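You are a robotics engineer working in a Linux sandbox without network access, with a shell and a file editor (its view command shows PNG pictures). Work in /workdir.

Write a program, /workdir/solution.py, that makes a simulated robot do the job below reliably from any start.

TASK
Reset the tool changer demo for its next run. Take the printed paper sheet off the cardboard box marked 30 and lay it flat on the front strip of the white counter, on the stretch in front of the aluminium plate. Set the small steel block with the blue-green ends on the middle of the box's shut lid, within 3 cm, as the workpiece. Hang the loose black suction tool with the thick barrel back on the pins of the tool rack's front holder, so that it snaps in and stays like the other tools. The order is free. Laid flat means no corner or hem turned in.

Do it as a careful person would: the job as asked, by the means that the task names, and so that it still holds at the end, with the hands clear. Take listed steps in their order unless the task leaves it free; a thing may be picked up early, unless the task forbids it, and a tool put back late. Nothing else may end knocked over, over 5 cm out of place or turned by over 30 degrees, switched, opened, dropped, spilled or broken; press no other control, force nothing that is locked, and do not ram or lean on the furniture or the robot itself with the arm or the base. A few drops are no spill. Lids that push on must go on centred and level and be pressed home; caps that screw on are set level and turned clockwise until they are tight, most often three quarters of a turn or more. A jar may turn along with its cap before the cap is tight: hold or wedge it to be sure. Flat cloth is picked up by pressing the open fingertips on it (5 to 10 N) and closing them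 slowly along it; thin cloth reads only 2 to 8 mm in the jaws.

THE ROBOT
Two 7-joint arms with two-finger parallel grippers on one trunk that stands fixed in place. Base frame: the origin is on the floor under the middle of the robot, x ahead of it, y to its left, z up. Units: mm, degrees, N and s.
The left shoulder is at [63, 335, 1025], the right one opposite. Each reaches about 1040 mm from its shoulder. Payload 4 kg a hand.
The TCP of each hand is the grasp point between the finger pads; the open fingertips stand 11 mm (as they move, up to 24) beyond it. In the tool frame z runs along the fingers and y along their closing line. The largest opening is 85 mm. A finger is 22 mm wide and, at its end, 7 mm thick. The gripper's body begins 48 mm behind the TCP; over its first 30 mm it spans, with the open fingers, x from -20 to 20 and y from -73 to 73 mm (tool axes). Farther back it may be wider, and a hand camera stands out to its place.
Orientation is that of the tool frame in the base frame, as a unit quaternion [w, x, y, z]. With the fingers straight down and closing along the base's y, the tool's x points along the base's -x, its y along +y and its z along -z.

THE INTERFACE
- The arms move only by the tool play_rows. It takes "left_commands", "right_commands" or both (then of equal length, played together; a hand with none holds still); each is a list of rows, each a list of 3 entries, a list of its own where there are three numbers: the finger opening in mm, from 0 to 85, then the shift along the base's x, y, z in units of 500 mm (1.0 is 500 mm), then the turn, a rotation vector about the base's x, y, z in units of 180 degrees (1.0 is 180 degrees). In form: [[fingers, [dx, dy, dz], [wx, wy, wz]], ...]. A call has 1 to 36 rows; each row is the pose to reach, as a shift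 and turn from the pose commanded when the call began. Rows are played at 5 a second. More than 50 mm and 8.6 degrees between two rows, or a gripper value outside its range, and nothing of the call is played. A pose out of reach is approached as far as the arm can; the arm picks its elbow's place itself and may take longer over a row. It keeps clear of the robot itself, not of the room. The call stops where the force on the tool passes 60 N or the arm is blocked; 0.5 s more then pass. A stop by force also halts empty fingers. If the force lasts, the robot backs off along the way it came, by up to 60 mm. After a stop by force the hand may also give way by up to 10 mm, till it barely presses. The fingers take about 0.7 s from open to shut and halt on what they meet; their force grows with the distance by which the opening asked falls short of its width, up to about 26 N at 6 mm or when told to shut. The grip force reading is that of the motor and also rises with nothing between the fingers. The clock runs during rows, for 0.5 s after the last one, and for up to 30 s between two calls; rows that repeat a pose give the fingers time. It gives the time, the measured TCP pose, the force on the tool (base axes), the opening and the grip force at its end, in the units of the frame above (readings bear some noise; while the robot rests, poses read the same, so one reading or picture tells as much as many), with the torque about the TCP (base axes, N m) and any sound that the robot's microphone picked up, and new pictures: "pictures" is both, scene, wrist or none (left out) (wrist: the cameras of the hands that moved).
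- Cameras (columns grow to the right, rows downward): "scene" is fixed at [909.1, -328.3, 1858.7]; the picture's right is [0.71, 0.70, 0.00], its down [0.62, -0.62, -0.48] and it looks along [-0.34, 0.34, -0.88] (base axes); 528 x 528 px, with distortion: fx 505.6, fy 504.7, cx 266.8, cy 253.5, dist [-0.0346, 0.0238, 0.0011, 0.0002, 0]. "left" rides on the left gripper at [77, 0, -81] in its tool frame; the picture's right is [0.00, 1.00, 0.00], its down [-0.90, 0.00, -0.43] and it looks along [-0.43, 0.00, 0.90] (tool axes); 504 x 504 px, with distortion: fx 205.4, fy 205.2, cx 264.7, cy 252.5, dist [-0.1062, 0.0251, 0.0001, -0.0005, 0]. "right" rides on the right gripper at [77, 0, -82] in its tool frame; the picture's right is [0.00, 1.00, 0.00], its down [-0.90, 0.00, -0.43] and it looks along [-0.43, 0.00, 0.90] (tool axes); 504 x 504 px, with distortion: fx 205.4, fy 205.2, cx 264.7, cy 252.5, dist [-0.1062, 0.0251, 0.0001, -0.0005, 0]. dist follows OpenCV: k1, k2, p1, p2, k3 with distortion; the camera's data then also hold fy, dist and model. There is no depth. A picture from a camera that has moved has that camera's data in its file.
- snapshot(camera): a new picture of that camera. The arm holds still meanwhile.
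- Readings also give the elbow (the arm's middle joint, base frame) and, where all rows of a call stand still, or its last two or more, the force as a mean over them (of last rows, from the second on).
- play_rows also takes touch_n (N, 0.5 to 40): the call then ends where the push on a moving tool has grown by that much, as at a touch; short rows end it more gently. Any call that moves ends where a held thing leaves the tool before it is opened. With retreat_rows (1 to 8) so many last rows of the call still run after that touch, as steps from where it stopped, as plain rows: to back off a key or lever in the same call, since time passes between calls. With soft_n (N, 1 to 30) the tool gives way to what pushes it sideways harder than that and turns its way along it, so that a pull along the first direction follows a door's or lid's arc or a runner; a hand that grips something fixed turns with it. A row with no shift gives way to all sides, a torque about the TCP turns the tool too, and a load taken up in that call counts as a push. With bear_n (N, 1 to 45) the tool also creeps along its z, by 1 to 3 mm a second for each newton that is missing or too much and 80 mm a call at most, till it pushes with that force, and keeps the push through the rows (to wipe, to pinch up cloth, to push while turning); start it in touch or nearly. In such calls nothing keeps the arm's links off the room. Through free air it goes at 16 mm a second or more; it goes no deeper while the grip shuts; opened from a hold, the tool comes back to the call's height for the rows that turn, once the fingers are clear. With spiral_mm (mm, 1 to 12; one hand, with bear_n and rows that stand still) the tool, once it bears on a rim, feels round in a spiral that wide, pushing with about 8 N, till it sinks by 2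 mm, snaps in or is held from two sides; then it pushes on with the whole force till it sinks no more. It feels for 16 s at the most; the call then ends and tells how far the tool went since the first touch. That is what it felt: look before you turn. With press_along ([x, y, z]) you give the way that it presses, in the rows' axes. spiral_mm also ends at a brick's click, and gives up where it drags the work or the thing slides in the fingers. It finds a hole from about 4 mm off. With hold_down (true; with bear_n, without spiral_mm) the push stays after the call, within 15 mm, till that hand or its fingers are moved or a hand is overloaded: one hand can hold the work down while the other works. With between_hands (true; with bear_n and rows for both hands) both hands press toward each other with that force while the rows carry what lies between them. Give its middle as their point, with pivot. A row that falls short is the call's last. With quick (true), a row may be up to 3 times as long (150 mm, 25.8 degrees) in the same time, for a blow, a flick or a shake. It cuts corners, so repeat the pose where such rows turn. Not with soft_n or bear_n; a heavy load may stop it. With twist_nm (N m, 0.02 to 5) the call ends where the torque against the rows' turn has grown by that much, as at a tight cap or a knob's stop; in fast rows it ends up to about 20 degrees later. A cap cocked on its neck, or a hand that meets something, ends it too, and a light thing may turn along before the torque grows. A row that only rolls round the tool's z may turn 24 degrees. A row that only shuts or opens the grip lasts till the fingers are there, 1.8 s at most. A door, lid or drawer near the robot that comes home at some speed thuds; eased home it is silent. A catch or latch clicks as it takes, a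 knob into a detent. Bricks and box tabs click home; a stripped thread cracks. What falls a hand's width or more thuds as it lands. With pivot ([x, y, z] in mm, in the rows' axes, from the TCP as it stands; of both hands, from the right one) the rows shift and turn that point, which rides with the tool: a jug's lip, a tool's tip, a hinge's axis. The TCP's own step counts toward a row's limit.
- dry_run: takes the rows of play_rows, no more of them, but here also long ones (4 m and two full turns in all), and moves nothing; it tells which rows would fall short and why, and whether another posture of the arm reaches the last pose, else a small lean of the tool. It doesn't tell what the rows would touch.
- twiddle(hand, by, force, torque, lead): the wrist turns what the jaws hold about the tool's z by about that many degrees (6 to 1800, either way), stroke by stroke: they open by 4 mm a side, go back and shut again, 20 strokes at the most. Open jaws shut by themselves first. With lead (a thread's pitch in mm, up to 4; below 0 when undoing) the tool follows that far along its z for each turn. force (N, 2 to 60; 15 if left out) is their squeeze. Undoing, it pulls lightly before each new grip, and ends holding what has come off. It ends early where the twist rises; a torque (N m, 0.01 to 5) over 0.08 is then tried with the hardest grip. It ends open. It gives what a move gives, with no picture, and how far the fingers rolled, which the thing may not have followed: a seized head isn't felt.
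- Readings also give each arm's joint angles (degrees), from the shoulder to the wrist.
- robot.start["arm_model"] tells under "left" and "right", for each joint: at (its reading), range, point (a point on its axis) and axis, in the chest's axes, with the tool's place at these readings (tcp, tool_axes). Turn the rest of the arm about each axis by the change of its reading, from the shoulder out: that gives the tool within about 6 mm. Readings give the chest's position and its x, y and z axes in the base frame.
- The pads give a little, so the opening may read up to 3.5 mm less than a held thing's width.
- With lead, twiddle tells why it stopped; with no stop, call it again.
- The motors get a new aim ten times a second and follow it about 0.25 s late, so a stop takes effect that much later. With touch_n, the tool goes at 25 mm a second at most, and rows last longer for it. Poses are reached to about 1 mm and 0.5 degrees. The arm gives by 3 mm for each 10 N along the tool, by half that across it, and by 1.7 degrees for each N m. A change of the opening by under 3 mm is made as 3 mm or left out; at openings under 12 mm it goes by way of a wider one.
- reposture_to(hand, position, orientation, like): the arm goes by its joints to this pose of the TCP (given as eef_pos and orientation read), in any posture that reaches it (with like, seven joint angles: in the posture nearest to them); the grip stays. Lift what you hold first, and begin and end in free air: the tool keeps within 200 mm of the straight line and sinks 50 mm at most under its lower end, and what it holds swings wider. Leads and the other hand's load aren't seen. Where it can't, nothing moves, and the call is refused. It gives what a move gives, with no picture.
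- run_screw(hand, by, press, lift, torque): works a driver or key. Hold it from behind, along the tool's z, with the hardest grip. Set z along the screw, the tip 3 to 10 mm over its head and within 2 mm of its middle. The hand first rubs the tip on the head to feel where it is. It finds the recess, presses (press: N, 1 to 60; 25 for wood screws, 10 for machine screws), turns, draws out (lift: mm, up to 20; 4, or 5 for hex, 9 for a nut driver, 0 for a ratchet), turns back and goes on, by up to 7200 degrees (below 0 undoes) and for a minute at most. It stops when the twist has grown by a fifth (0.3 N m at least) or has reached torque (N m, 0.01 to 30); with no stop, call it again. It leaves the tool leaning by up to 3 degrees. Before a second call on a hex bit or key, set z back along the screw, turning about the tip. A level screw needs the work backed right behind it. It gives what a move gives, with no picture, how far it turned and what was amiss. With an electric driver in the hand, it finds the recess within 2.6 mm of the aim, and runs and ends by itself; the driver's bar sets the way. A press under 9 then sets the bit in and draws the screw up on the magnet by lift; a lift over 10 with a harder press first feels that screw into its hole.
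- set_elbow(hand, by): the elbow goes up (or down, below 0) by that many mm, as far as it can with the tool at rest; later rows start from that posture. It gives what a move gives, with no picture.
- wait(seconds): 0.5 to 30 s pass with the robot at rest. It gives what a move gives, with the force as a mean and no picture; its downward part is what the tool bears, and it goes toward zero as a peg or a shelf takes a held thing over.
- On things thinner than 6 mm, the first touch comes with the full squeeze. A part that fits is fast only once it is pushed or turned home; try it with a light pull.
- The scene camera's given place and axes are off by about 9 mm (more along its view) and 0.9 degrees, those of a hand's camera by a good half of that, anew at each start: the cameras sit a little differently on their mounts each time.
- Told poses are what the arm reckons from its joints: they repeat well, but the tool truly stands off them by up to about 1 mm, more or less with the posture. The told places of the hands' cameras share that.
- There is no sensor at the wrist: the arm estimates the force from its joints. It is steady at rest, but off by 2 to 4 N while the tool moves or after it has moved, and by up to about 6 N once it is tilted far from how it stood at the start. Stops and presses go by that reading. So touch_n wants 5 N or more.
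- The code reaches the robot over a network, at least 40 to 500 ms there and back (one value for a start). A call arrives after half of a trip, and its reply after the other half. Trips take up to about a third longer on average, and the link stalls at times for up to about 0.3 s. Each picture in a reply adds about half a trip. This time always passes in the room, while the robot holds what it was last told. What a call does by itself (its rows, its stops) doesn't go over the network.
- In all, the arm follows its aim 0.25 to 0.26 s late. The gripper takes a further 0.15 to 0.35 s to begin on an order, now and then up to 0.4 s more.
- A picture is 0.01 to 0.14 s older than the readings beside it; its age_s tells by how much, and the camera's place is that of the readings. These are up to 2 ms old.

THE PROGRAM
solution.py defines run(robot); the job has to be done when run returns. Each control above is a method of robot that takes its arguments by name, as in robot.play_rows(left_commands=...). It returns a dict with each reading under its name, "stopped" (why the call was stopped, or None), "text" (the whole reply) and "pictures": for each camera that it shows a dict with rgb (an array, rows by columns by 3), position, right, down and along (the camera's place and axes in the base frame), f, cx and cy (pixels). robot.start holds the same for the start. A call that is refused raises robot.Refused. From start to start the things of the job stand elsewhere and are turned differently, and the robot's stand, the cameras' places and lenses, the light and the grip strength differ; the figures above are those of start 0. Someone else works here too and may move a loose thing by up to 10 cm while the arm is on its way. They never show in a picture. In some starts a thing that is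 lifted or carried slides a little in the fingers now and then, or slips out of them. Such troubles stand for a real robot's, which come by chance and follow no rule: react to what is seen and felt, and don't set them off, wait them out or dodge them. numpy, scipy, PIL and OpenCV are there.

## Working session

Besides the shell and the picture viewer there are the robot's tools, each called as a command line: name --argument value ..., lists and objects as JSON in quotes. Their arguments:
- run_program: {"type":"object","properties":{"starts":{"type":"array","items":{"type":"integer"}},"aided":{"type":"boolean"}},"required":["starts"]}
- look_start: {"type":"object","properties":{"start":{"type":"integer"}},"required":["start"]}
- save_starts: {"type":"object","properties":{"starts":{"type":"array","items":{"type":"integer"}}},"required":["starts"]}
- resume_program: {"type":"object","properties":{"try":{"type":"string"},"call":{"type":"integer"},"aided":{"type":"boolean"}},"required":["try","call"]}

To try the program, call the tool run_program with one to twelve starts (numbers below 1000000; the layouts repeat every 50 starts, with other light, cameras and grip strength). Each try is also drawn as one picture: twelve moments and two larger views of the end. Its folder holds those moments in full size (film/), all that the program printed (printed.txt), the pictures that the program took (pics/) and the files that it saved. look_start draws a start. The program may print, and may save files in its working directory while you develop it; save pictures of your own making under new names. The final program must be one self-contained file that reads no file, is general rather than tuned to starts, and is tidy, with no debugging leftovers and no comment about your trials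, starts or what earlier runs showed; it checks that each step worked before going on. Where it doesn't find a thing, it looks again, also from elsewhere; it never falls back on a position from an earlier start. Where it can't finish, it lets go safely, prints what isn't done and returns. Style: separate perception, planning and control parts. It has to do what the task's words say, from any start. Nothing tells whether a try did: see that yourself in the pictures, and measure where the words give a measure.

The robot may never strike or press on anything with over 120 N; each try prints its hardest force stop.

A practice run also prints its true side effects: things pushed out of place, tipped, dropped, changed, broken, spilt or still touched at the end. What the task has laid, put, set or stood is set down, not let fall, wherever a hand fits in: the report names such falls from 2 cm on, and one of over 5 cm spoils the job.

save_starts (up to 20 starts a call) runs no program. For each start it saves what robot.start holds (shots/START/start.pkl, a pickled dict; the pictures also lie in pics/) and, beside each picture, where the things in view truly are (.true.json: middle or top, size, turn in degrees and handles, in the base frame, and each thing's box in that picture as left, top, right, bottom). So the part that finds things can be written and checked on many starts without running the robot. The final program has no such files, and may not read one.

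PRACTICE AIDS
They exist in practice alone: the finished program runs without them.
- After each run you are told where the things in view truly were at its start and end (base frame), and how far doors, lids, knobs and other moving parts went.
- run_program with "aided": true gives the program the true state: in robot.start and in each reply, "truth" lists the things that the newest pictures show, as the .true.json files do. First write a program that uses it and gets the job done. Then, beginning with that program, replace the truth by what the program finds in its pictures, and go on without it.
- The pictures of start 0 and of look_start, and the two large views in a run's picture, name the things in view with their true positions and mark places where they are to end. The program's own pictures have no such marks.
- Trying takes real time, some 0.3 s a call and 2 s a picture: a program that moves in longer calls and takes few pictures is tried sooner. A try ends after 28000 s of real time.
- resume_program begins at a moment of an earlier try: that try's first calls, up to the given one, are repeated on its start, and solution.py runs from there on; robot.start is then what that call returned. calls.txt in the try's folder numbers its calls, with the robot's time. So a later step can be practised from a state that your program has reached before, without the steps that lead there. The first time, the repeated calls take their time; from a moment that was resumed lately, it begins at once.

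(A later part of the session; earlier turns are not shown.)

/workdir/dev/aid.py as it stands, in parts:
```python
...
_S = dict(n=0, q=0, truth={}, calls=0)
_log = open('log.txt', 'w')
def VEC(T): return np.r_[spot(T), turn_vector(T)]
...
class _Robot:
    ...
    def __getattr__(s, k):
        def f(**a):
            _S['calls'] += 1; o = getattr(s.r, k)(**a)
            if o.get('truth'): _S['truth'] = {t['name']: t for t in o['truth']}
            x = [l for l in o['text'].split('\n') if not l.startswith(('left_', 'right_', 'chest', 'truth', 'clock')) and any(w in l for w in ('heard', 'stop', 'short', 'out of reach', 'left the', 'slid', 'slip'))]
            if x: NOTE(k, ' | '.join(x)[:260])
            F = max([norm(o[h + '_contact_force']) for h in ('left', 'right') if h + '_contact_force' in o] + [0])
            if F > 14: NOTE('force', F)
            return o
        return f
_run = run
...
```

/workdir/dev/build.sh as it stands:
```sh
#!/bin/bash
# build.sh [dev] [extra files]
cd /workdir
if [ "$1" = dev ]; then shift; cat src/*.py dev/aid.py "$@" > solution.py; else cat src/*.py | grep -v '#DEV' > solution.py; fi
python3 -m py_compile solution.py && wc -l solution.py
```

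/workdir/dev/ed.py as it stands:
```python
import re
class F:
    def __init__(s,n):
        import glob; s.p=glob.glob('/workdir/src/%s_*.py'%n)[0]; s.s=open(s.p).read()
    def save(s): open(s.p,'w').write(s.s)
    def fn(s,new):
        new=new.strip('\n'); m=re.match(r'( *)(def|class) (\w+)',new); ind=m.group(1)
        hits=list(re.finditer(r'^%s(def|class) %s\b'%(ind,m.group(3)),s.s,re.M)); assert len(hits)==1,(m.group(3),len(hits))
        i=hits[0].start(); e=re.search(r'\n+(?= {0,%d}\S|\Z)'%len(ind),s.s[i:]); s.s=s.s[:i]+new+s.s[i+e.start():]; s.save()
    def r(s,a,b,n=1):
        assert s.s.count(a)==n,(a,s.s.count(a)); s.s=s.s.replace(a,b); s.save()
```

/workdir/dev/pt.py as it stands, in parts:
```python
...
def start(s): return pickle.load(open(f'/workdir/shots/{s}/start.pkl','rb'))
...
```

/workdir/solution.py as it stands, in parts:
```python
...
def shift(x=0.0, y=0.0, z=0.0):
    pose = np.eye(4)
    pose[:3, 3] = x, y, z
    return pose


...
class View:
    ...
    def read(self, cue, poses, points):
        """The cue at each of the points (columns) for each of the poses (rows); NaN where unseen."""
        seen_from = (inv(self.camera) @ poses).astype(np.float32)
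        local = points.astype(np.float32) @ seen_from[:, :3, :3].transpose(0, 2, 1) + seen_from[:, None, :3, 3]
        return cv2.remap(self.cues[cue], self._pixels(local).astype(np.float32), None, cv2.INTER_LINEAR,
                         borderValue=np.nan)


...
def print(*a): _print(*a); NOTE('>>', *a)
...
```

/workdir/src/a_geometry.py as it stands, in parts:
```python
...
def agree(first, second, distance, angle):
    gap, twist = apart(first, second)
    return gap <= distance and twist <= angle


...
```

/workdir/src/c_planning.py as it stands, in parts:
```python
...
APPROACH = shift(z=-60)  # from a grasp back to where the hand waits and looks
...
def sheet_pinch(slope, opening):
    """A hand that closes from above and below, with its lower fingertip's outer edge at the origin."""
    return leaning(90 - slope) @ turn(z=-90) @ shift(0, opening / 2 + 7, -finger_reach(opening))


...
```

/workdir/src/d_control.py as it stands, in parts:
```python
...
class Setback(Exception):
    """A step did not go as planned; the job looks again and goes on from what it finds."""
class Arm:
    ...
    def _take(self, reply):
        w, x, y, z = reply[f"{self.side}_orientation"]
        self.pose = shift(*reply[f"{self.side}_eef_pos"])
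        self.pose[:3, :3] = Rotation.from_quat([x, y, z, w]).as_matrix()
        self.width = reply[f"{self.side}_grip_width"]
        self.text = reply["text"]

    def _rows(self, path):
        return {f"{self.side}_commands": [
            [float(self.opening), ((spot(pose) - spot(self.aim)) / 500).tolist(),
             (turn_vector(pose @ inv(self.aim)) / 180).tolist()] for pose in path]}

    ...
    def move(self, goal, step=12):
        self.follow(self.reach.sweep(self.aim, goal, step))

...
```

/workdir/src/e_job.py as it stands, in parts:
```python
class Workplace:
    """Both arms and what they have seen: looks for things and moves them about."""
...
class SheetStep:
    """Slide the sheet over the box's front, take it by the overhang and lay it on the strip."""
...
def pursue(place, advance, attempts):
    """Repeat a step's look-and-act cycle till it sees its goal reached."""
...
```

run_program --starts '[4,0,37]' --aided true

```text
start 4: the program crashed; ended at 141 s after 70 calls; force stops 0; side effects: sample small is still touched; picture: runs/019_start4/film.png
truly, at the start (base frame, mm): printed paper sheet middle [845.0, 145.0, 918.0], its own corners [[791.0, 227.0, 918.0], [792.0, 63.0, 920.0], [899.0, 63.0, 918.0], [898.0, 228.0, 919.0]], 100% lying open; counter front strip top [605.0, 170.0, 850.0], turned -90.0 degrees; small sample block middle [534.0, -396.0, 859.0], turned 79.0 degrees; box top top [846.0, 145.0, 918.0], turned -90.0 degrees; front tool holder middle [873.0, -40.0, 1028.0], turned 87.0 degrees
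truly, at the end (base frame, mm): printed paper sheet middle [602.0, 99.0, 851.0], its own corners [[549.0, 182.0, 852.0], [549.0, 17.0, 854.0], [656.0, 17.0, 850.0], [656.0, 182.0, 851.0]], 100% lying open; counter front strip top [605.0, 170.0, 850.0], turned -90.0 degrees; small sample block middle [533.0, -396.0, 859.0], turned 80.0 degrees; box top top [845.0, 145.0, 918.0], turned -90.0 degrees; front tool holder middle [873.0, -40.0, 1028.0], turned 87.0 degrees; demo flyer middle [585.0, -630.0, 850.0], its own corners [[500.0, -727.0, 850.0], [647.0, -742.0, 850.0], [669.0, -533.0, 850.0], [522.0, -518.0, 850.0]], 100% lying open; grey laptop network plug middle [795.0, -427.0, 862.0], turned 1.0 degrees; suction tool middle [770.0, -216.0, 874.0], turned -90.0 degrees; right top drawer middle [688.0, -570.0, 708.0], slid to 0.0 (shut 0.0, open 420.0); grey laptop ctrl key middle [822.0, -462.0, 873.0], slid to -0.0 (shut 0.0, open 2.0); grey laptop fn key middle [822.0, -482.0, 873.0], slid to -0.0 (shut 0.0, open 2.0); grey laptop menu key middle [823.0, -500.0, 873.0], slid to -0.0 (shut 0.0, open 2.0); grey laptop alt key middle [823.0, -518.0, 873.0], slid to -0.0 (shut 0.0, open 2.0); grey laptop shift key middle [840.0, -471.0, 873.0], slid to -0.0 (shut 0.0, open 2.0); grey laptop Z key middle [840.0, -500.0, 873.0], slid to -0.0 (shut 0.0, open 2.0); grey laptop X key middle [840.0, -518.0, 873.0], slid to -0.0 (shut 0.0, open 2.0)
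truly, parts that move: white cardboard box lid turns from 0 (shut) to 165 (open) degrees: -0 at the start, -0 to -0 on the way, -0 at the end; dark laptop right key slides from 0 (shut) to 2 (open) mm: -0 at the start, -0 to -0 on the way, -0 at the end; dark laptop down key slides from 0 (shut) to 2 (open) mm: -0 at the start, -0 to -0 on the way, -0 at the end; dark laptop end key slides from 0 (shut) to 2 (open) mm: -0 at the start, -0 to -0 on the way, -0 at the end; dark laptop up key slides from 0 (shut) to 2 (open) mm: -0 at the start, -0 to -0 on the way, -0 at the end; dark laptop pgdn key slides from 0 (shut) to 2 (open) mm: -0 at the start, -0 to -0 on the way, -0 at the end; dark laptop shift key slides from 0 (shut) to 2 (open) mm: -0 at the start, -0 to -0 on the way, -0 at the end; dark laptop left key slides from 0 (shut) to 2 (open) mm: -0 at the start, -0 to -0 on the way, -0 at the end
Traceback (most recent call last):
  File "solution.py", line 1273, in run
    _run(_Robot(robot)); NOTE('cpu', _tm.process_time())
    ~~~~^^^^^^^^^^^^^^^
  File "solution.py", line 1227, in run
    done = [pursue(place, step.advance, attempts) for step in steps]
            ~~~~~~^^^^^^^^^^^^^^^^^^^^^^^^^^^^^^^
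  File "solution.py", line 1214, in pursue
    if advance():
       ~~~~~~~^^
  File "solution.py", line 1088, in advance
    place.transfer("block", block_transfers(on_lid + self.stopovers()))
    ~~~~~~~~~~~~~~^^^^^^^^^^^^^^^^^^^^^^^^^^^^^^^^^^^^^^^^^^^^^^^^^^^^^
  File "solution.py", line 952, in transfer
    self.pick(name, arm, option.grasp)
    ~~~~~~~~~^^^^^^^^^^^^^^^^^^^^^^^^^
  File "solution.py", line 929, in pick
    arm.move(HOVER @ arm.aim, step=6)
             ^^^^^
NameError: name 'HOVER' is not defined

start 0: the program crashed; ended at 74 s after 46 calls; force stops 0; side effects: sample small is still touched; picture: runs/019_start0/film.png
truly, at the start (base frame, mm): printed paper sheet middle [795.0, 145.0, 918.0], its own corners [[741.0, 228.0, 918.0], [742.0, 63.0, 920.0], [849.0, 63.0, 918.0], [848.0, 228.0, 919.0]], 100% lying open; counter front strip top [555.0, 170.0, 850.0], turned -90.0 degrees; small sample block middle [452.0, 1.0, 859.0], turned -173.0 degrees; box top top [796.0, 145.0, 918.0], turned -90.0 degrees; front tool holder middle [823.0, -40.0, 1028.0], turned 87.0 degrees
truly, at the end (base frame, mm): printed paper sheet middle [795.0, 145.0, 918.0], its own corners [[741.0, 228.0, 918.0], [742.0, 63.0, 920.0], [849.0, 63.0, 918.0], [848.0, 228.0, 919.0]], 100% lying open; counter front strip top [555.0, 170.0, 850.0], turned -90.0 degrees; small sample block middle [452.0, 2.0, 859.0], turned -174.0 degrees; box top top [796.0, 145.0, 918.0], turned -90.0 degrees; front tool holder middle [823.0, -40.0, 1028.0], turned 87.0 degrees; suction tool middle [720.0, -216.0, 874.0], turned -90.0 degrees; white cardboard box lid middle [791.0, 145.0, 916.0], turned to -0.0 degrees (shut 0.0, open 165.0);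 white cardboard box middle [796.0, 145.0, 886.0], turned -90.0 degrees; demo flyer middle [535.0, -630.0, 850.0], its own corners [[450.0, -727.0, 850.0], [598.0, -742.0, 850.0], [620.0, -533.0, 850.0], [472.0, -518.0, 850.0]], 100% lying open; middle cupboard right door middle [449.0, -29.0, 456.0], turned to 0.0 degrees (shut 0.0, open 100.0)
truly, parts that move: white cardboard box lid turns from 0 (shut) to 165 (open) degrees: -0 at the start, -0 to -0 on the way, -0 at the end; grey laptop ctrl key slides from 0 (shut) to 2 (open) mm: -0 at the start, -0 to -0 on the way, -0 at the end; grey laptop caps key slides from 0 (shut) to 2 (open) mm: -0 at the start, -0 to -0 on the way, -0 at the end; grey laptop fn key slides from 0 (shut) to 2 (open) mm: -0 at the start, -0 to -0 on the way, -0 at the end; grey laptop menu key slides from 0 (shut) to 2 (open) mm: -0 at the start, -0 to -0 on the way, -0 at the end; grey laptop alt key slides from 0 (shut) to 2 (open) mm: -0 at the start, -0 to -0 on the way, -0 at the end; grey laptop space key slides from 0 (shut) to 2 (open) mm: -0 at the start, -0 to -0 on the way, -0 at the end; grey laptop shift key slides from 0 (shut) to 2 (open) mm: -0 at the start, -0 to -0 on the way, -0 at the end
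Traceback (most recent call last):
  File "solution.py", line 1273, in run
    _run(_Robot(robot)); NOTE('cpu', _tm.process_time())
    ~~~~^^^^^^^^^^^^^^^
  File "solution.py", line 1227, in run
    done = [pursue(place, step.advance, attempts) for step in steps]
            ~~~~~~^^^^^^^^^^^^^^^^^^^^^^^^^^^^^^^
  File "solution.py", line 1214, in pursue
    if advance():
       ~~~~~~~^^
  File "solution.py", line 1002, in advance
    place.transfer("block", block_transfers(BlockStep(place).stopovers()))
    ~~~~~~~~~~~~~~^^^^^^^^^^^^^^^^^^^^^^^^^^^^^^^^^^^^^^^^^^^^^^^^^^^^^^^^
  File "solution.py", line 952, in transfer
    self.pick(name, arm, option.grasp)
    ~~~~~~~~~^^^^^^^^^^^^^^^^^^^^^^^^^
  File "solution.py", line 929, in pick
    arm.move(HOVER @ arm.aim, step=6)
             ^^^^^
NameError: name 'HOVER' is not defined

start 37: the program crashed; ended at 182 s after 88 calls; force stops 0; side effects: sample small is still touched; picture: runs/019_start37/film.png
truly, at the start (base frame, mm): printed paper sheet middle [745.0, 45.0, 918.0], its own corners [[691.0, 128.0, 918.0], [692.0, -37.0, 920.0], [799.0, -37.0, 918.0], [798.0, 128.0, 919.0]], 100% lying open; counter front strip top [505.0, 70.0, 850.0], turned -90.0 degrees; small sample block middle [450.0, -438.0, 859.0], turned 96.0 degrees; box top top [746.0, 45.0, 918.0], turned -90.0 degrees; front tool holder middle [773.0, -140.0, 1028.0], turned 87.0 degrees; suction tool middle [670.0, -316.0, 874.0], turned -90.0 degrees
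truly, at the end (base frame, mm): printed paper sheet middle [504.0, 0.0, 851.0], its own corners [[439.0, 73.0, 850.0], [466.0, -89.0, 850.0], [569.0, -74.0, 850.0], [544.0, 89.0, 851.0]], 100% lying open; counter front strip top [505.0, 70.0, 850.0], turned -90.0 degrees; small sample block middle [449.0, -438.0, 859.0], turned 96.0 degrees; box top top [745.0, 46.0, 918.0], turned -90.0 degrees; front tool holder middle [773.0, -140.0, 1028.0], turned 87.0 degrees; suction tool middle [670.0, -316.0, 874.0], turned -90.0 degrees; grey laptop network plug middle [695.0, -527.0, 862.0], turned 1.0 degrees; demo flyer middle [485.0, -730.0, 850.0], its own corners [[400.0, -827.0, 850.0], [548.0, -842.0, 850.0], [570.0, -633.0, 850.0], [422.0, -618.0, 850.0]], 100% lying open; grey laptop ctrl key middle [722.0, -562.0, 873.0], slid to -0.0 (shut 0.0, open 2.0); grey laptop shift key middle [740.0, -571.0, 873.0], slid to -0.0 (shut 0.0, open 2.0); grey laptop caps key middle [758.0, -566.0, 873.0], slid to -0.0 (shut 0.0, open 2.0); grey laptop A key middle [758.0, -591.0, 873.0], slid to -0.0 (shut 0.0, open 2.0); grey laptop tab key middle [776.0, -564.0, 873.0], slid to -0.0 (shut 0.0, open 2.0); grey laptop S key middle [758.0, -608.0, 873.0], slid to -0.0 (shut 0.0, open 2.0); grey laptop Q key middle [776.0, -586.0, 873.0], slid to -0.0 (shut 0.0, open 2.0); grey laptop D key middle [758.0, -626.0, 873.0], slid to -0.0 (shut 0.0, open 2.0)
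truly, parts that move: white cardboard box lid turns from 0 (shut) to 165 (open) degrees: -0 at the start, -0 to -0 on the way, -0 at the end; dark laptop right key slides from 0 (shut) to 2 (open) mm: -0 at the start, -0 to -0 on the way, -0 at the end; grey laptop ctrl key slides from 0 (shut) to 2 (open) mm: -0 at the start, -0 to -0 on the way, -0 at the end; grey laptop caps key slides from 0 (shut) to 2 (open) mm: -0 at the start, -0 to -0 on the way, -0 at the end; dark laptop end key slides from 0 (shut) to 2 (open) mm: -0 at the start, -0 to -0 on the way, -0 at the end; dark laptop down key slides from 0 (shut) to 2 (open) mm: -0 at the start, -0 to -0 on the way, -0 at the end; dark laptop pgdn key slides from 0 (shut) to 2 (open) mm: -0 at the start, -0 to -0 on the way, -0 at the end; dark laptop up key slides from 0 (shut) to 2 (open) mm: -0 at the start, -0 to -0 on the way, -0 at the end
Setback: a pose was out of reach.
Setback: stopped in row 4 (left hand): the held thing left the tool; the commanded pose is now the measured one.
Traceback (most recent call last):
  File "solution.py", line 1273, in run
    _run(_Robot(robot)); NOTE('cpu', _tm.process_time())
    ~~~~^^^^^^^^^^^^^^^
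  File "solution.py", line 1227, in run
    done = [pursue(place, step.advance, attempts) for step in steps]
            ~~~~~~^^^^^^^^^^^^^^^^^^^^^^^^^^^^^^^
  File "solution.py", line 1214, in pursue
    if advance():
       ~~~~~~~^^
  File "solution.py", line 1088, in advance
    place.transfer("block", block_transfers(on_lid + self.stopovers()))
    ~~~~~~~~~~~~~~^^^^^^^^^^^^^^^^^^^^^^^^^^^^^^^^^^^^^^^^^^^^^^^^^^^^^
  File "solution.py", line 952, in transfer
    self.pick(name, arm, option.grasp)
    ~~~~~~~~~^^^^^^^^^^^^^^^^^^^^^^^^^
  File "solution.py", line 929, in pick
    arm.move(HOVER @ arm.aim, step=6)
             ^^^^^
NameError: name 'HOVER' is not defined
```

```bash
cd /workdir/dev && python3 - <<'E'
from ed import F
c=F('c')
c.r('''OPENINGS = {''','''HOVER = shift(z=15)  # from where a thing rests up to where it is carried
OPENINGS = {''')
E
cat > chk.py <<'E'
import ast,builtins,symtable,re
src=open('/workdir/solution.py').read(); t=symtable.symtable(src,'s','exec')
G={s.get_name() for s in t.get_symbols() if s.is_assigned() or s.is_imported() or s.is_namespace()}; used=set()
def walk(t):
    for s in t.get_symbols():
        if s.is_global() and s.is_referenced():
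            used.add(s.get_name())
            if s.get_name() not in G and not hasattr(builtins,s.get_name()): print('UNDEFINED',s.get_name(),t.get_name())
    for c in t.get_children(): walk(c)
walk(t)
print('unused',[g for g in G-used if g!='run' and len(re.findall(r'\b'+g+r'\b',src))<2], [n.name for n in ast.walk(ast.parse(src)) if isinstance(n,ast.FunctionDef) and len(re.findall(r'\b'+n.name+r'\b',src))<2 and n.name[:2]!='__'])
E
echo 'python3 dev/chk.py' >> build.sh; cd ..; dev/build.sh dev; cut -c1-220 runs/019_start37/log.txt; cut -c1-200 runs/019_start4/log.txt; sed -n 28,62p runs/019_start37/calls.txt | cut -c1-130
```

```text
1274 solution.py
unused [] []
[6] see rack pic 3 [-0.25, -0.1, 0.4] [ 783.6 -131.1 1028. ] yaw -10.54 err [10.6  8.9 -0. ] (87.0, 45)
[6] see tool pic 3 [0.6] [ 669.6 -316.3  874. ] yaw -184.58 roll -0.00 pitch 0.00 err [-0.4 -0.3  0. ] (-90.0, 1)
[6] see block pic 3 [0.6] [ 448.4 -436.3  859. ] yaw -263.94 err [-1.6  1.7  0. ] (96.0, 0)
[6] see sheet pic 3 [0.36] [744.5  46.  918. ] yaw 0.18 err [-0.5  1.   0. ] (None, None)
[6] see box pic 3 [0.36] [744.5  46.  918. ] yaw 0.18 err [-1.5  1.   0. ] (-90.0, None)
[11] see rack pic 4 [0.71] [ 774.4 -138.9 1028. ] yaw -4.28 err [ 1.4  1.1 -0. ] (87.0, 45)
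[14] see rack pic 5 [0.87] [ 773.3 -139.4 1028. ] yaw -3.70 err [ 0.3  0.6 -0. ] (87.0, 45)
[17] see rack pic 6 [0.86] [ 773.1 -139.2 1028. ] yaw -3.72 err [ 0.1  0.8 -0. ] (87.0, 45)
[20] see rack pic 7 [0.78] [ 773.2 -139.2 1027.9] yaw -3.65 err [ 0.2  0.8 -0.1] (87.0, 45)
[25] see sheet pic 8 [0.7, 0.66] [744.2  46.2 918. ] yaw 0.02 err [-0.8  1.2  0. ] (None, None)
[25] see box None pic 8 [0.14]
[25] overhang -2.00
[28] there sheet on lid 0.69 0.92 0.16
[30] press 2.78
[36] see sheet pic 10 [0.66] [720.8  44.2 918. ] yaw 0.93 err [-1.2  1.2  0. ] (None, None)
[36] see box pic 10 [0.74] [740.8  44.7 918. ] yaw 0.93 err [-4.2 -1.3  0. ] (-90.0, None)
[36] overhang 18.02
[39] there sheet on lid 0.66 0.39 0.07
[41] press 2.68
[47] see sheet pic 12 [0.67] [703.9  43.1 918. ] yaw 0.32 err [-1.1  1.1  1. ] (None, None)
[47] see box pic 12 [0.74] [741.6  44.8 918. ] yaw 0.80 err [-3.4 -1.2  0. ] (-90.0, None)
[47] overhang 35.69
[51] pinch 1.30
[54] play_rows left hand out of reach, approached as far as the arm can: row 4 (row 4: the arm would meet the robot's body; short by 6.0 mm and 0.0 degrees)
[54] >> Setback: a pose was out of reach.
[56] dry_run left hand would fall short: row 13, 14 (row 13: joint 4, 6 at its end (1 is at the shoulder); short by 6.0 mm and 253.0 degrees; another posture of the arm reaches the last pose)
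[57] dry_run left hand would fall short: row 13, 14 (row 13: joint 4, 6 at its end (1 is at the shoulder); short by 6.0 mm and 239.0 degrees; another posture of the arm reaches the last pose)
[58] dry_run left hand would fall short: row 13, 14, 15 (row 13: joint 6, 7 at its end (1 is at the shoulder); short by 2.0 mm and 58.0 degrees; another posture of the arm reaches the last pose)
[59] dry_run left hand would fall short: row 13, 14 (row 13: joint 4, 6 at its end (1 is at the shoulder); short by 7.0 mm and 287.0 degrees; another posture of the arm reaches the last pose)
[63] see sheet pic 13 [0.23, 0.71] [412.  -14.1 850. ] yaw 7.92 err [-1.   0.9 -1. ] (None, None)
[66] there sheet 0.66 0.46 0.30
[68] press 3.08
[71] play_rows stopped in row 4 (left hand): the held thing left the tool; the commanded pose is now the measured one
[71] >> Setback: stopped in row 4 (left hand): the held thing left the tool; the commanded pose is now the measured one.
[74] see sheet pic 15 [0.22, 0.66] [503.    0.2 850. ] yaw 8.68 err [-1.   0.2 -1. ] (None, None)
[77] see box pic 16 [0.61] [742.9  45.7 918. ] yaw -179.83 err [-2.1 -0.3  0. ] (-90.0, None)
[82] see block pic 17 [0.91] [ 449.3 -438.5  859. ] yaw -83.88 err [-0.7 -0.5  0. ] (96.0, 0)
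[83] transfer 12.50 right [ -4.6   0.   27.2  -0.  -25.   -0. ] [742.9  45.7 918.    0.    0.   -0. ]
[86] there block 0.88 0.48 2.40
[87] in 0.30 0.13
[88] grip 46.80
[6] see rack pic 3 [-0.15, -0.02, 0.48] [ 878.3  -34.2 1028. ] yaw -7.41 err [ 5.3  5.8 -0. ] (87.0, 45)
[6] see tool pic 3 [0.55] [ 770.  -214.9  874. ] yaw -183.53 roll -0.00 pitch 0.00
[6] see block pic 3 [0.55] [ 532.  -393.4  859. ] yaw -103.21 err [-2.   2.6  0. ] (79.0, 0)
[6] see sheet pic 3 [0.39] [868.7 193.7 918. ] yaw 89.75 err [23.7 48.7  0. ] (None, None)
[6] see box pic 3 [0.39] [868.7 193.7 918. ] yaw 89.75 err [22.7 48.7  0. ] (-90.0, None)
[11] see rack pic 4 [0.75] [ 877.2  -34.9 1028. ] yaw -6.20 err [ 4.2  5.1 -0. ] (87.0, 45)
[14] see rack pic 5 [0.81] [ 872.2  -38.1 1028. ] yaw -3.72 err [-0.8  1.9 -0. ] (87.0, 45)
[17] see rack pic 6 [0.87] [ 872.8  -39.1 1026.9] yaw -3.69 err [-0.2  0.9 -1.1] (87.0, 45)
[20] see rack pic 7 [0.79] [ 872.9  -39.1 1026.9] yaw -3.67 err [-0.1  0.9 -1.1] (87.0, 45)
[25] see sheet pic 8 [0.87, 0.69] [844.8 146.  918. ] yaw 0.14 err [-0.2  1.   0. ] (None, None)
[25] see box None pic 8 [0.13]
[25] overhang -2.00
[28] there sheet on lid 0.68 0.32 0.67
[30] press 3.28
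[36] see sheet pic 10 [0.7] [816.1 143.1 918. ] yaw -1.59 err [0.1 1.1 0. ] (None, None)
[36] see box pic 10 [0.79] [842.7 145.1 918. ] yaw 0.41 err [-2.3  0.1  0. ] (-90.0, None)
[36] overhang 24.54
[40] pinch 1.20
[54] see sheet pic 11 [0.28, 0.69] [601.9  99.6 850. ] yaw -0.66 err [-0.1  0.6 -1. ] (None, None)
[57] see box pic 12 [0.75] [844.5 145.3 918. ] yaw -179.89 err [-0.5  0.3  0. ] (-90.0, None)
[62] see block pic 13 [0.92] [ 533. -395.  859.] yaw -99.96 err [-1.  1.  0.] (79.0, 0)
[63] transfer 22.50 left [ -7.8   0.   26.   -0.  -45.   -0. ] [844.5 145.3 918.    0.    0.    0.1]
[68] there block 0.87 1.02 1.09
[69] in 0.71 0.26
[70] grip 46.80
28 51.7 s snapshot
29 53.8 s play_rows
30 55.5 s play_rows
31 57.1 s play_rows
32 60.2 s play_rows
33 61.9 s play_rows
34 62.2 s dry_run
35 65.9 s play_rows
36 66.2 s snapshot
37 67.1 s dry_run
38 71.1 s play_rows
39 71.3 s snapshot
40 73.4 s play_rows
41 75.1 s play_rows
42 76.7 s play_rows
43 78.8 s play_rows
44 80.5 s play_rows
45 80.8 s dry_run
46 84.7 s play_rows
47 84.9 s snapshot
48 85.6 s dry_run
49 92.7 s play_rows
50 94.8 s play_rows
51 96.7 s play_rows
52 98.5 s play_rows
53 105.7 s play_rows
54 107.2 s play_rows
55 109.9 s play_rows
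56 110.2 s dry_run
57 110.5 s dry_run
58 110.7 s dry_run
59 110.9 s dry_run
60 111.2 s dry_run
61 119.1 s play_rows
62 126.5 s play_rows
```

View /workdir/runs/019_start37/film.png

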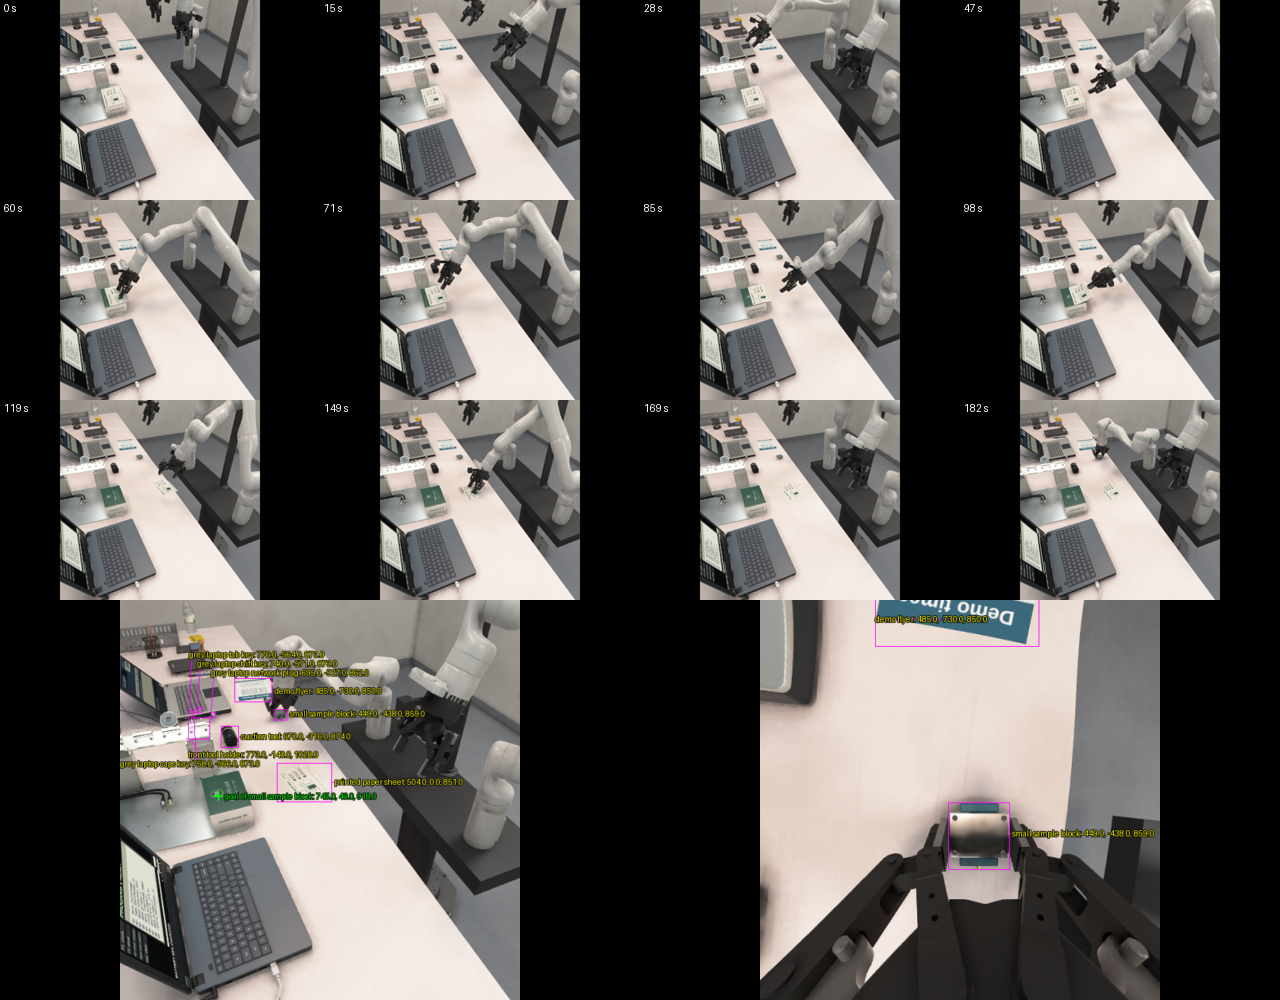

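```bash
cd /workdir/dev && python3 - <<'E'
from ed import F
d=F('d')
d.fn('''
    def follow(self, path):
        path = list(path) + [path[-1]]
        for first in range(0, len(path), 36):
            part = path[first:first + 36]
            reply = self.robot.play_rows(**self._rows(part))
            self._take(reply)
            fell_short = "out of reach" in self.text and not agree(self.pose, part[-1], 2, 1)
            self.aim = self.pose if reply["stopped"] or fell_short else part[-1]
            if reply["stopped"] or not agree(self.aim, part[-1], 8, 4):
                raise Setback(reply["stopped"] or "a pose was out of reach")
''')
e=F('e')
e.fn('''
    def draw_back(self, arm, pose):
        self.load = None
        arm.move(pose, step=8)
        self.engaged = None
''')
e.r('''            self.draw_back(arm, shift(z=15) @ arm.aim @ APPROACH)
''','''            self.engaged = self.load = None
            arm.move(shift(z=15) @ arm.aim @ APPROACH)
''')
e.r("(overhang - 39)","(overhang - 45)")
e.r("shift(5 - half_length, 0, 3)","shift(20 - half_length, 0, 3)")
e.r("shift(x=20) @ sheet_pinch(26, 0)","shift(x=20) @ sheet_pinch(32, 0)")
e.r("shift(x=10) @ sheet_pinch(26, 0)","shift(x=10) @ sheet_pinch(32, 0)")
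E
cd ..; dev/build.sh dev
```

```text
1276 solution.py
unused [] []
```

run_program --starts '[4,0,37]' --aided true

```text
start 4: the program ran to its end; ended at 453 s after 228 calls; force stops 0; side effects: none; picture: runs/020_start4/film.png
truly, at the start (base frame, mm): printed paper sheet middle [845.0, 145.0, 918.0], its own corners [[791.0, 227.0, 918.0], [792.0, 63.0, 920.0], [899.0, 63.0, 918.0], [898.0, 228.0, 919.0]], 100% lying open; counter front strip top [605.0, 170.0, 850.0], turned -90.0 degrees; small sample block middle [534.0, -396.0, 859.0], turned 79.0 degrees; box top top [846.0, 145.0, 918.0], turned -90.0 degrees; front tool holder middle [873.0, -40.0, 1028.0], turned 87.0 degrees
truly, at the end (base frame, mm): printed paper sheet middle [618.0, 100.0, 850.0], its own corners [[564.0, 182.0, 851.0], [565.0, 17.0, 853.0], [672.0, 17.0, 850.0], [671.0, 182.0, 851.0]], 100% lying open; counter front strip top [605.0, 170.0, 850.0], turned -90.0 degrees; small sample block middle [846.0, 145.0, 927.0], turned -180.0 degrees; box top top [845.0, 145.0, 918.0], turned -90.0 degrees; front tool holder middle [873.0, -40.0, 1028.0], turned 87.0 degrees; demo flyer middle [585.0, -630.0, 850.0], its own corners [[500.0, -727.0, 850.0], [647.0, -742.0, 850.0], [669.0, -533.0, 850.0], [522.0, -518.0, 850.0]], 100% lying open
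truly, parts that move: white cardboard box lid turns from 0 (shut) to 165 (open) degrees: -0 at the start, -0 to -0 on the way, -0 at the end; grey laptop ctrl key slides from 0 (shut) to 2 (open) mm: -0 at the start, -0 to -0 on the way, -0 at the end; dark laptop right key slides from 0 (shut) to 2 (open) mm: -0 at the start, -0 to -0 on the way, -0 at the end; dark laptop down key slides from 0 (shut) to 2 (open) mm: -0 at the start, -0 to -0 on the way, -0 at the end; dark laptop end key slides from 0 (shut) to 2 (open) mm: -0 at the start, -0 to -0 on the way, -0 at the end; dark laptop up key slides from 0 (shut) to 2 (open) mm: -0 at the start, -0 to -0 on the way, -0 at the end; dark laptop pgdn key slides from 0 (shut) to 2 (open) mm: -0 at the start, -0 to -0 on the way, -0 at the end; dark laptop shift key slides from 0 (shut) to 2 (open) mm: -0 at the start, -0 to -0 on the way, -0 at the end
Setback: the block is no longer where it was.
Setback: stopped in row 17 (right hand): the held thing left the tool; the commanded pose is now the measured one.
Setback: stopped in row 5 (left hand): the held thing left the tool; the commanded pose is now the measured one.
Done: the sheet is laid flat on the counter's front strip
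Done: the block is set on the middle of the box's lid
Done: the suction tool is snapped onto the rack's front holder

start 0: the program ran to its end; ended at 447 s after 467 calls; force stops 0; side effects: none; picture: runs/020_start0/film.png
truly, at the start (base frame, mm): printed paper sheet middle [795.0, 145.0, 918.0], its own corners [[741.0, 228.0, 918.0], [742.0, 63.0, 920.0], [849.0, 63.0, 918.0], [848.0, 228.0, 919.0]], 100% lying open; counter front strip top [555.0, 170.0, 850.0], turned -90.0 degrees; small sample block middle [452.0, 1.0, 859.0], turned -173.0 degrees; box top top [796.0, 145.0, 918.0], turned -90.0 degrees; front tool holder middle [823.0, -40.0, 1028.0], turned 87.0 degrees
truly, at the end (base frame, mm): printed paper sheet middle [496.0, 95.0, 851.0], its own corners [[442.0, 177.0, 850.0], [444.0, 12.0, 854.0], [551.0, 13.0, 850.0], [549.0, 178.0, 851.0]], 100% lying open; counter front strip top [555.0, 170.0, 850.0], turned -90.0 degrees; small sample block middle [797.0, 145.0, 927.0], turned -179.0 degrees; box top top [795.0, 146.0, 918.0], turned -90.0 degrees; front tool holder middle [823.0, -40.0, 1028.0], turned 87.0 degrees; demo flyer middle [535.0, -630.0, 850.0], its own corners [[450.0, -727.0, 850.0], [598.0, -742.0, 850.0], [620.0, -533.0, 850.0], [472.0, -518.0, 850.0]], 100% lying open
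truly, parts that move: white cardboard box lid turns from 0 (shut) to 165 (open) degrees: -0 at the start, -0 to -0 on the way, -0 at the end; grey laptop ctrl key slides from 0 (shut) to 2 (open) mm: -0 at the start, -0 to -0 on the way, -0 at the end; grey laptop caps key slides from 0 (shut) to 2 (open) mm: -0 at the start, -0 to -0 on the way, -0 at the end; grey laptop fn key slides from 0 (shut) to 2 (open) mm: -0 at the start, -0 to -0 on the way, -0 at the end; grey laptop menu key slides from 0 (shut) to 2 (open) mm: -0 at the start, -0 to -0 on the way, -0 at the end; grey laptop alt key slides from 0 (shut) to 2 (open) mm: -0 at the start, -0 to -0 on the way, -0 at the end; grey laptop space key slides from 0 (shut) to 2 (open) mm: -0 at the start, -0 to -0 on the way, -0 at the end; grey laptop shift key slides from 0 (shut) to 2 (open) mm: -0 at the start, -0 to -0 on the way, -0 at the end
Setback: a pose was out of reach.
Setback: no free way for the left hand.
Setback: no free way for the left hand.
Setback: no free way for the left hand.
Setback: no free way for the left hand.
Setback: no free way for the left hand.
Setback: no free way for the left hand.
Setback: no free way for the left hand.
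Setback: no free way for the left hand.
Setback: no free way for the left hand.
Setback: no free way for the left hand.
Not done: the sheet is laid flat on the counter's front strip
Done: the block is set on the middle of the box's lid
Done: the suction tool is snapped onto the rack's front holder

start 37: the program ran to its end; ended at 418 s after 376 calls; force stops 0; side effects: none; picture: runs/020_start37/film.png
truly, at the start (base frame, mm): printed paper sheet middle [745.0, 45.0, 918.0], its own corners [[691.0, 128.0, 918.0], [692.0, -37.0, 920.0], [799.0, -37.0, 918.0], [798.0, 128.0, 919.0]], 100% lying open; counter front strip top [505.0, 70.0, 850.0], turned -90.0 degrees; small sample block middle [450.0, -438.0, 859.0], turned 96.0 degrees; box top top [746.0, 45.0, 918.0], turned -90.0 degrees; front tool holder middle [773.0, -140.0, 1028.0], turned 87.0 degrees; suction tool middle [670.0, -316.0, 874.0], turned -90.0 degrees
truly, at the end (base frame, mm): printed paper sheet middle [525.0, 2.0, 852.0], its own corners [[469.0, 82.0, 850.0], [475.0, -83.0, 852.0], [581.0, -79.0, 850.0], [576.0, 86.0, 851.0]], 100% lying open; counter front strip top [505.0, 70.0, 850.0], turned -90.0 degrees; small sample block middle [744.0, 46.0, 927.0], turned 0.0 degrees; box top top [745.0, 46.0, 918.0], turned -90.0 degrees; front tool holder middle [773.0, -140.0, 1028.0], turned 87.0 degrees; suction tool middle [770.0, -192.0, 1026.0], turned 88.0 degrees; grey laptop network plug middle [695.0, -527.0, 862.0], turned 1.0 degrees
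truly, parts that move: white cardboard box lid turns from 0 (shut) to 165 (open) degrees: -0 at the start, -0 to -0 on the way, -0 at the end; grey laptop ctrl key slides from 0 (shut) to 2 (open) mm: -0 at the start, -0 to -0 on the way, -0 at the end; grey laptop caps key slides from 0 (shut) to 2 (open) mm: -0 at the start, -0 to -0 on the way, -0 at the end; dark laptop right key slides from 0 (shut) to 2 (open) mm: -0 at the start, -0 to -0 on the way, -0 at the end; dark laptop end key slides from 0 (shut) to 2 (open) mm: -0 at the start, -0 to -0 on the way, -0 at the end; dark laptop down key slides from 0 (shut) to 2 (open) mm: -0 at the start, -0 to -0 on the way, -0 at the end; dark laptop pgdn key slides from 0 (shut) to 2 (open) mm: -0 at the start, -0 to -0 on the way, -0 at the end; dark laptop up key slides from 0 (shut) to 2 (open) mm: -0 at the start, -0 to -0 on the way, -0 at the end
Setback: no free way for the left hand.
Setback: no free way for the left hand.
Setback: no free way for the left hand.
Setback: no free way for the left hand.
Setback: no free way for the left hand.
Setback: no free way for the left hand.
Setback: no free way for the left hand.
Setback: the block is no longer where it was.
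Done: the sheet is laid flat on the counter's front strip
Done: the block is set on the middle of the box's lid
Done: the suction tool is snapped onto the rack's front holder
```

```bash
cd /workdir; cat > dev/lg.sh <<'E'
#!/bin/bash
# lg.sh run [from] [to]
awk -v a=${2:-0} -v b=${3:-9999} '{n=substr($1,2)+0} n>=a&&n<=b {if($2=="dry_run"){c++; if(c>2) next} else c=0; print}' /workdir/runs/$1/log.txt | sed 's/(1 is at the shoulder)//; s/; the commanded pose is now the measured one//; s/(None, None)//; s/  */ /g; s/hand would fall short: row [0-9, ]*//' | cut -c1-170
E
chmod +x dev/lg.sh; dev/lg.sh 020_start4 54; echo; dev/lg.sh 020_start0 60 135; echo; dev/lg.sh 020_start37 36 90; grep -B2 "no longer" runs/020_start37/log.txt
```

```text
[54] see sheet pic 11 [0.29, 0.71] [618.2 100.8 850. ] yaw -0.07 err [0.2 0.8 0. ] 
[57] see box pic 12 [0.74] [844.5 145.7 918. ] yaw -179.77 err [-0.5 0.7 0. ] (-90.0, None)
[62] see block pic 13 [0.92] [ 532.9 -395.1 859. ] yaw -100.78 err [-1.1 0.9 0. ] (79.0, 0)
[63] transfer 22.50 left [ -7.8 0. 26. -0. -45. -0. ] [844.5 145.7 918. 0. 0. 0.1]
[68] there block 0.05 24.02 1.87
[68] >> Setback: the block is no longer where it was.
[71] see box pic 15 [0.75] [844.6 145.4 918. ] yaw -179.80 err [-0.4 0.4 0. ] (-90.0, None)
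[76] see block pic 16 [0.93] [ 616.1 -388.9 859. ] yaw -101.96 err [-0.9 1.1 0. ] (78.0, 0)
[77] transfer 25.50 right [ -7.8 0. 26. -0. -45. -0. ] [844.6 145.4 918. 0. 0. 15.1]
[80] there block 0.89 0.20 1.41
[81] in 0.56 0.29
[82] grip 46.80
[84] play_rows stopped in row 17 (right hand): the held thing left the tool
[84] >> Setback: stopped in row 17 (right hand): the held thing left the tool.
[90] see box pic 18 [0.74] [844.8 145.4 918. ] yaw -179.88 err [-0.2 0.4 0. ] (-90.0, None)
[95] see block pic 19 [0.9] [ 683.7 -139.5 859. ] yaw -226.93 err [-1.3 1.5 0. ] (132.0, 0)
[96] transfer 12.50 left [ 4.6 -0. 27.2 39. -0. 175.7] [ 844.8 145.4 918. -0. -0. -179.9]
[101] there block 0.86 1.65 0.93
[102] in 0.39 0.08
[103] grip 46.80
[105] play_rows stopped in row 5 (left hand): the held thing left the tool
[105] >> Setback: stopped in row 5 (left hand): the held thing left the tool.
[109] see box pic 21 [0.75] [844.7 145.5 918. ] yaw -180.14 err [-0.3 0.5 0. ] (-90.0, None)
[114] see block pic 22 [0.9] [ 696.4 -101.7 859. ] yaw -223.59 err [-1.6 1.3 0. ] (136.0, 0)
[115] transfer 12.50 left [ 4.6 -0. 27.2 39. -0. 175.7] [ 844.7 145.5 918. -0. -0. -179.9]
[120] there block 0.86 1.45 0.32
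[121] in 0.88 0.28
[122] grip 46.80
[132] down -1.00 1.43
[143] see box pic 24 [0.72] [844.7 145.4 918. ] yaw -180.10 err [-0.3 0.4 0. ] (-90.0, None)
[146] see block pic 25 [0.46, 0.51] [845.6 144.2 927. ] yaw -179.68 err [-0.4 -0.8 0. ] (-180.0, 0)
[151] see tool pic 26 [0.82] [ 770. -212.7 874. ] yaw -182.78 roll -0.00 pitch 0.00 err [0. 3.3 0. ] (-90.0, 1)
[154] see tool pic 27 [0.68] [ 769.4 -215.1 875.8] yaw -180.10 roll 0.14 pitch -1.18 err [-0.6 0.9 1.8] (-90.0, 1)
[155] transfer 0.57 right [ 0.7 -52. 8.3 3.8 3.8 89.9] [ 595.7 -165.3 874. -0.6 5.1 14. ]
[158] there tool 0.78 2.50 4.32
[159] in 1.12 0.43
[160] grip 48.00
[169] down 1.00 1.46
[180] see tool pic 29 [0.84] [ 605.8 -201.9 874. ] yaw 14.05 roll -0.00 pitch 0.00 err [-0.2 0.1 0. ] (103.0, 11)
[183] see tool pic 30 [0.67] [ 606.1 -200.9 874. ] yaw 13.30 roll 11.66 pitch -0.70 err [0.1 1.1 0. ] (103.0, 11)
[186] there tool 0.67 1.15 3.00
[187] in 1.29 0.34
[188] grip 46.80
[190] see tool pic 32 [0.62] [ 605.6 -200.3 888.4] yaw 13.53 roll 12.15 pitch 0.14 err [-0.4 1.7 0.4] (104.0, 11)
[190] in hand [-0.2 1.7 0.1 0.5 0.4 0.2]
[192] see tool pic 33 [0.6] [ 867.2 -119.6 1054.9] yaw -3.55 roll 0.15 pitch 45.78 err [-1.8 0.4 1.9] (87.0, 45)
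[192] in hand [-0.6 2.2 0.6 0.8 0.2 -0.2]
[192] ready [-0.3 1.1 23.3 0.8 0.3 0.1]
[194] see tool pic 34 [0.59] [ 868.6 -104.6 1038.2] yaw -3.79 roll -0.25 pitch 44.58 err [-1.4 0.4 2.2] (87.0, 45)
[194] in hand [-1. 2. 0.7 0.3 0.2 -0.2]
[194] ready [ 0.2 -0.1 0.2 -0.4 -0.3 -0. ]
[195] feel 0 0.02 -0.38 10.59
[196] push 0 4.00
[197] force 17.59
[197] push 12 3.65
[198] play_rows heard: snap
[198] force 20.84
[198] push 18 2.45
[200] see tool pic 35 [0.57] [ 869.3 -91.8 1027.3] yaw -2.66 roll 0.37 pitch 45.16 err [-0.7 0.2 1.3] (88.0, 45)
[200] in hand [-0.4 1.6 0.8 0.4 1.4 0. ]
[200] seated [-0.4 1.3 1.8 0.2 1.1 0.8]
[210] see tool pic 36 [0.56] [ 867.6 -90.5 1027.4] yaw -4.24 roll 1.92 pitch 45.02 err [-2.4 1.5 1.4] (88.0, 45)
[215] see sheet pic 37 [0.31, 0.72] [617.9 100.5 850. ] yaw -0.11 err [-0.1 0.5 0. ] 
[218] see box pic 38 [0.71] [844.4 145.7 918. ] yaw -179.89 err [-0.6 0.7 0. ] (-90.0, None)
[221] see block pic 39 [0.47, 0.52] [846.2 143.1 927. ] yaw -21.30 err [ 0.2 -1.9 0. ] (-180.0, 0)
[226] see tool pic 40 [0.58] [ 868.1 -90.4 1026.5] yaw -3.72 roll 1.48 pitch 45.57 err [-1.9 1.6 0.5] (88.0, 45)
[228] >> Done: the sheet is laid flat on the counter's front strip
[228] >> Done: the block is set on the middle of the box's lid
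[228] >> Done: the suction tool is snapped onto the rack's front holder
[228] cpu 28.60

[68] see sheet pic 15 [0.72] [796.6 146.1 918. ] yaw -0.13 err [1.6 1.1 0. ] 
[68] see box None pic 15 [0.15]
[68] overhang -2.00
[71] there sheet on lid 0.72 0.76 0.33
[73] press 4.08
[79] see sheet pic 17 [0.72] [763.5 142.7 918. ] yaw 0.39 err [1.5 0.7 0. ] 
[79] see box pic 17 [0.78] [795.1 145. 918. ] yaw 0.39 err [ 0.1 -1. 0. ] (-90.0, None)
[79] overhang 29.60
[83] pinch 1.60
[96] play_rows left hand out of reach, approached as far as the arm can: row 34 (row 34: joint 6, 7 at its end ; short by 2.0 mm and 6.0 degrees)
[96] >> Setback: a pose was out of reach.
[97] dry_run left (row 2: joint 6, 7 at its end ; short by 6.0 mm and 18.0 degrees; another posture of the arm reaches the last pose)
[98] dry_run left (row 2: joint 6, 7 at its end ; short by 25.0 mm and 18.0 degrees; another posture of the arm reaches the last pose)
[121] >> Setback: no free way for the left hand.
[122] dry_run left (row 2: joint 6, 7 at its end ; short by 6.0 mm and 18.0 degrees; another posture of the arm reaches the last pose)
[123] dry_run left (row 2: joint 6, 7 at its end ; short by 25.0 mm and 18.0 degrees; another posture of the arm reaches the last pose)

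[36] see sheet pic 10 [0.66] [707.7 41.9 918. ] yaw 2.35 err [-1.3 0.9 1. ] 
[36] see box pic 10 [0.73] [741.7 45.1 918. ] yaw 0.54 err [-3.3 -0.9 0. ] (-90.0, None)
[36] overhang 32.00
[40] pinch 1.30
[52] dry_run left (row 11: joint 7 at its end ; short by 1.0 mm and 47.0 degrees; another posture of the arm reaches the last pose)
[53] dry_run left (row 11: joint 6, 7 at its end ; short by 1.0 mm and 48.0 degrees; another posture of the arm reaches the last pose)
[76] >> Setback: no free way for the left hand.
[77] dry_run left (row 11: joint 7 at its end ; short by 1.0 mm and 47.0 degrees; another posture of the arm reaches the last pose)
[78] dry_run left (row 11: joint 6, 7 at its end ; short by 1.0 mm and 48.0 degrees; another posture of the arm reaches the last pose)
[235] transfer 12.50 right [ -4.6   0.   27.2  -0.  -25.   -0. ] [744.2  45.6 918.    0.    0.    0. ]
[238] there block 0.05 4.82 9.05
[238] >> Setback: the block is no longer where it was.
```

```bash
cd /workdir; python3 - <<'E'
s=open('dev/aid.py').read()
s=s.replace("            return o\n","            if k in ('play_rows', 'reposture_to'):\n                h = a.get('hand') or ('left' if 'left_commands' in a else 'right')\n                _jl.write('[%d] %s %s %s %s w %s\\n' % (_S['calls'], h, np.array(o[h + '_eef_pos']).round(), np.array(o[h + '_joint angles']).round(), np.array(o[h + '_elbow']).round(), o[h + '_grip_width'])); _jl.flush()\n            return o\n")
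s=s.replace("_log = open('log.txt', 'w')","_log = open('log.txt', 'w'); _jl = open('joints.txt', 'w')")
open('dev/aid.py','w').write(s)
E
cat > dev/x1.py <<'E'
def _run(robot):
    place = Workplace(robot)
    pursue(place, place.survey, 3)
    pursue(place, SheetStep(place).advance, 3)
    print(robot.start['arm_model']['left']['range'])
E
dev/build.sh dev dev/x1.py
```

```text
1284 solution.py
unused [] []
```

run_program --starts '[37]' --aided true

```text
start 37: the program ran to its end; ended at 122 s after 62 calls; force stops 0; side effects: none; picture: runs/021_start37/film.png
truly, at the start (base frame, mm): printed paper sheet middle [745.0, 45.0, 918.0], its own corners [[691.0, 128.0, 918.0], [692.0, -37.0, 920.0], [799.0, -37.0, 918.0], [798.0, 128.0, 919.0]], 100% lying open; counter front strip top [505.0, 70.0, 850.0], turned -90.0 degrees; small sample block middle [450.0, -438.0, 859.0], turned 96.0 degrees; box top top [746.0, 45.0, 918.0], turned -90.0 degrees; front tool holder middle [773.0, -140.0, 1028.0], turned 87.0 degrees; suction tool middle [670.0, -316.0, 874.0], turned -90.0 degrees
truly, at the end (base frame, mm): printed paper sheet middle [700.0, 40.0, 915.0], its own corners [[655.0, 127.0, 906.0], [644.0, -38.0, 897.0], [745.0, -47.0, 918.0], [759.0, 118.0, 920.0]], 100% lying open; counter front strip top [505.0, 70.0, 850.0], turned -90.0 degrees; small sample block middle [450.0, -438.0, 859.0], turned 96.0 degrees; box top top [745.0, 45.0, 918.0], turned -90.0 degrees; front tool holder middle [773.0, -140.0, 1028.0], turned 87.0 degrees; white cardboard box lid middle [741.0, 45.0, 916.0], turned to -0.0 degrees (shut 0.0, open 165.0); white cardboard box middle [745.0, 45.0, 886.0], turned -90.0 degrees;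 suction tool middle [670.0, -316.0, 874.0], turned -90.0 degrees; dark laptop right key middle [771.0, 238.0, 868.0], slid to -0.0 (shut 0.0, open 2.0); dark laptop down key middle [770.0, 256.0, 868.0], slid to -0.0 (shut 0.0, open 2.0); grey laptop network plug middle [695.0, -527.0, 862.0], turned 1.0 degrees; dark laptop end key middle [790.0, 239.0, 868.0], slid to -0.0 (shut 0.0, open 2.0); dark laptop up key middle [770.0, 274.0, 868.0], slid to -0.0 (shut 0.0, open 2.0)
truly, parts that move: white cardboard box lid turns from 0 (shut) to 165 (open) degrees: -0 at the start, -0 to -0 on the way, -0 at the end; dark laptop right key slides from 0 (shut) to 2 (open) mm: -0 at the start, -0 to -0 on the way, -0 at the end; grey laptop ctrl key slides from 0 (shut) to 2 (open) mm: -0 at the start, -0 to -0 on the way, -0 at the end; grey laptop caps key slides from 0 (shut) to 2 (open) mm: -0 at the start, -0 to -0 on the way, -0 at the end; dark laptop end key slides from 0 (shut) to 2 (open) mm: -0 at the start, -0 to -0 on the way, -0 at the end; dark laptop down key slides from 0 (shut) to 2 (open) mm: -0 at the start, -0 to -0 on the way, -0 at the end; dark laptop pgdn key slides from 0 (shut) to 2 (open) mm: -0 at the start, -0 to -0 on the way, -0 at the end; dark laptop up key slides from 0 (shut) to 2 (open) mm: -0 at the start, -0 to -0 on the way, -0 at the end
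[[-175.0, 175.0], [-126.0, 126.0], [-175.0, 175.0], [2.0, 145.0], [-175.0, 175.0], [-117.0, 117.0], [-175.0, 175.0]]
```

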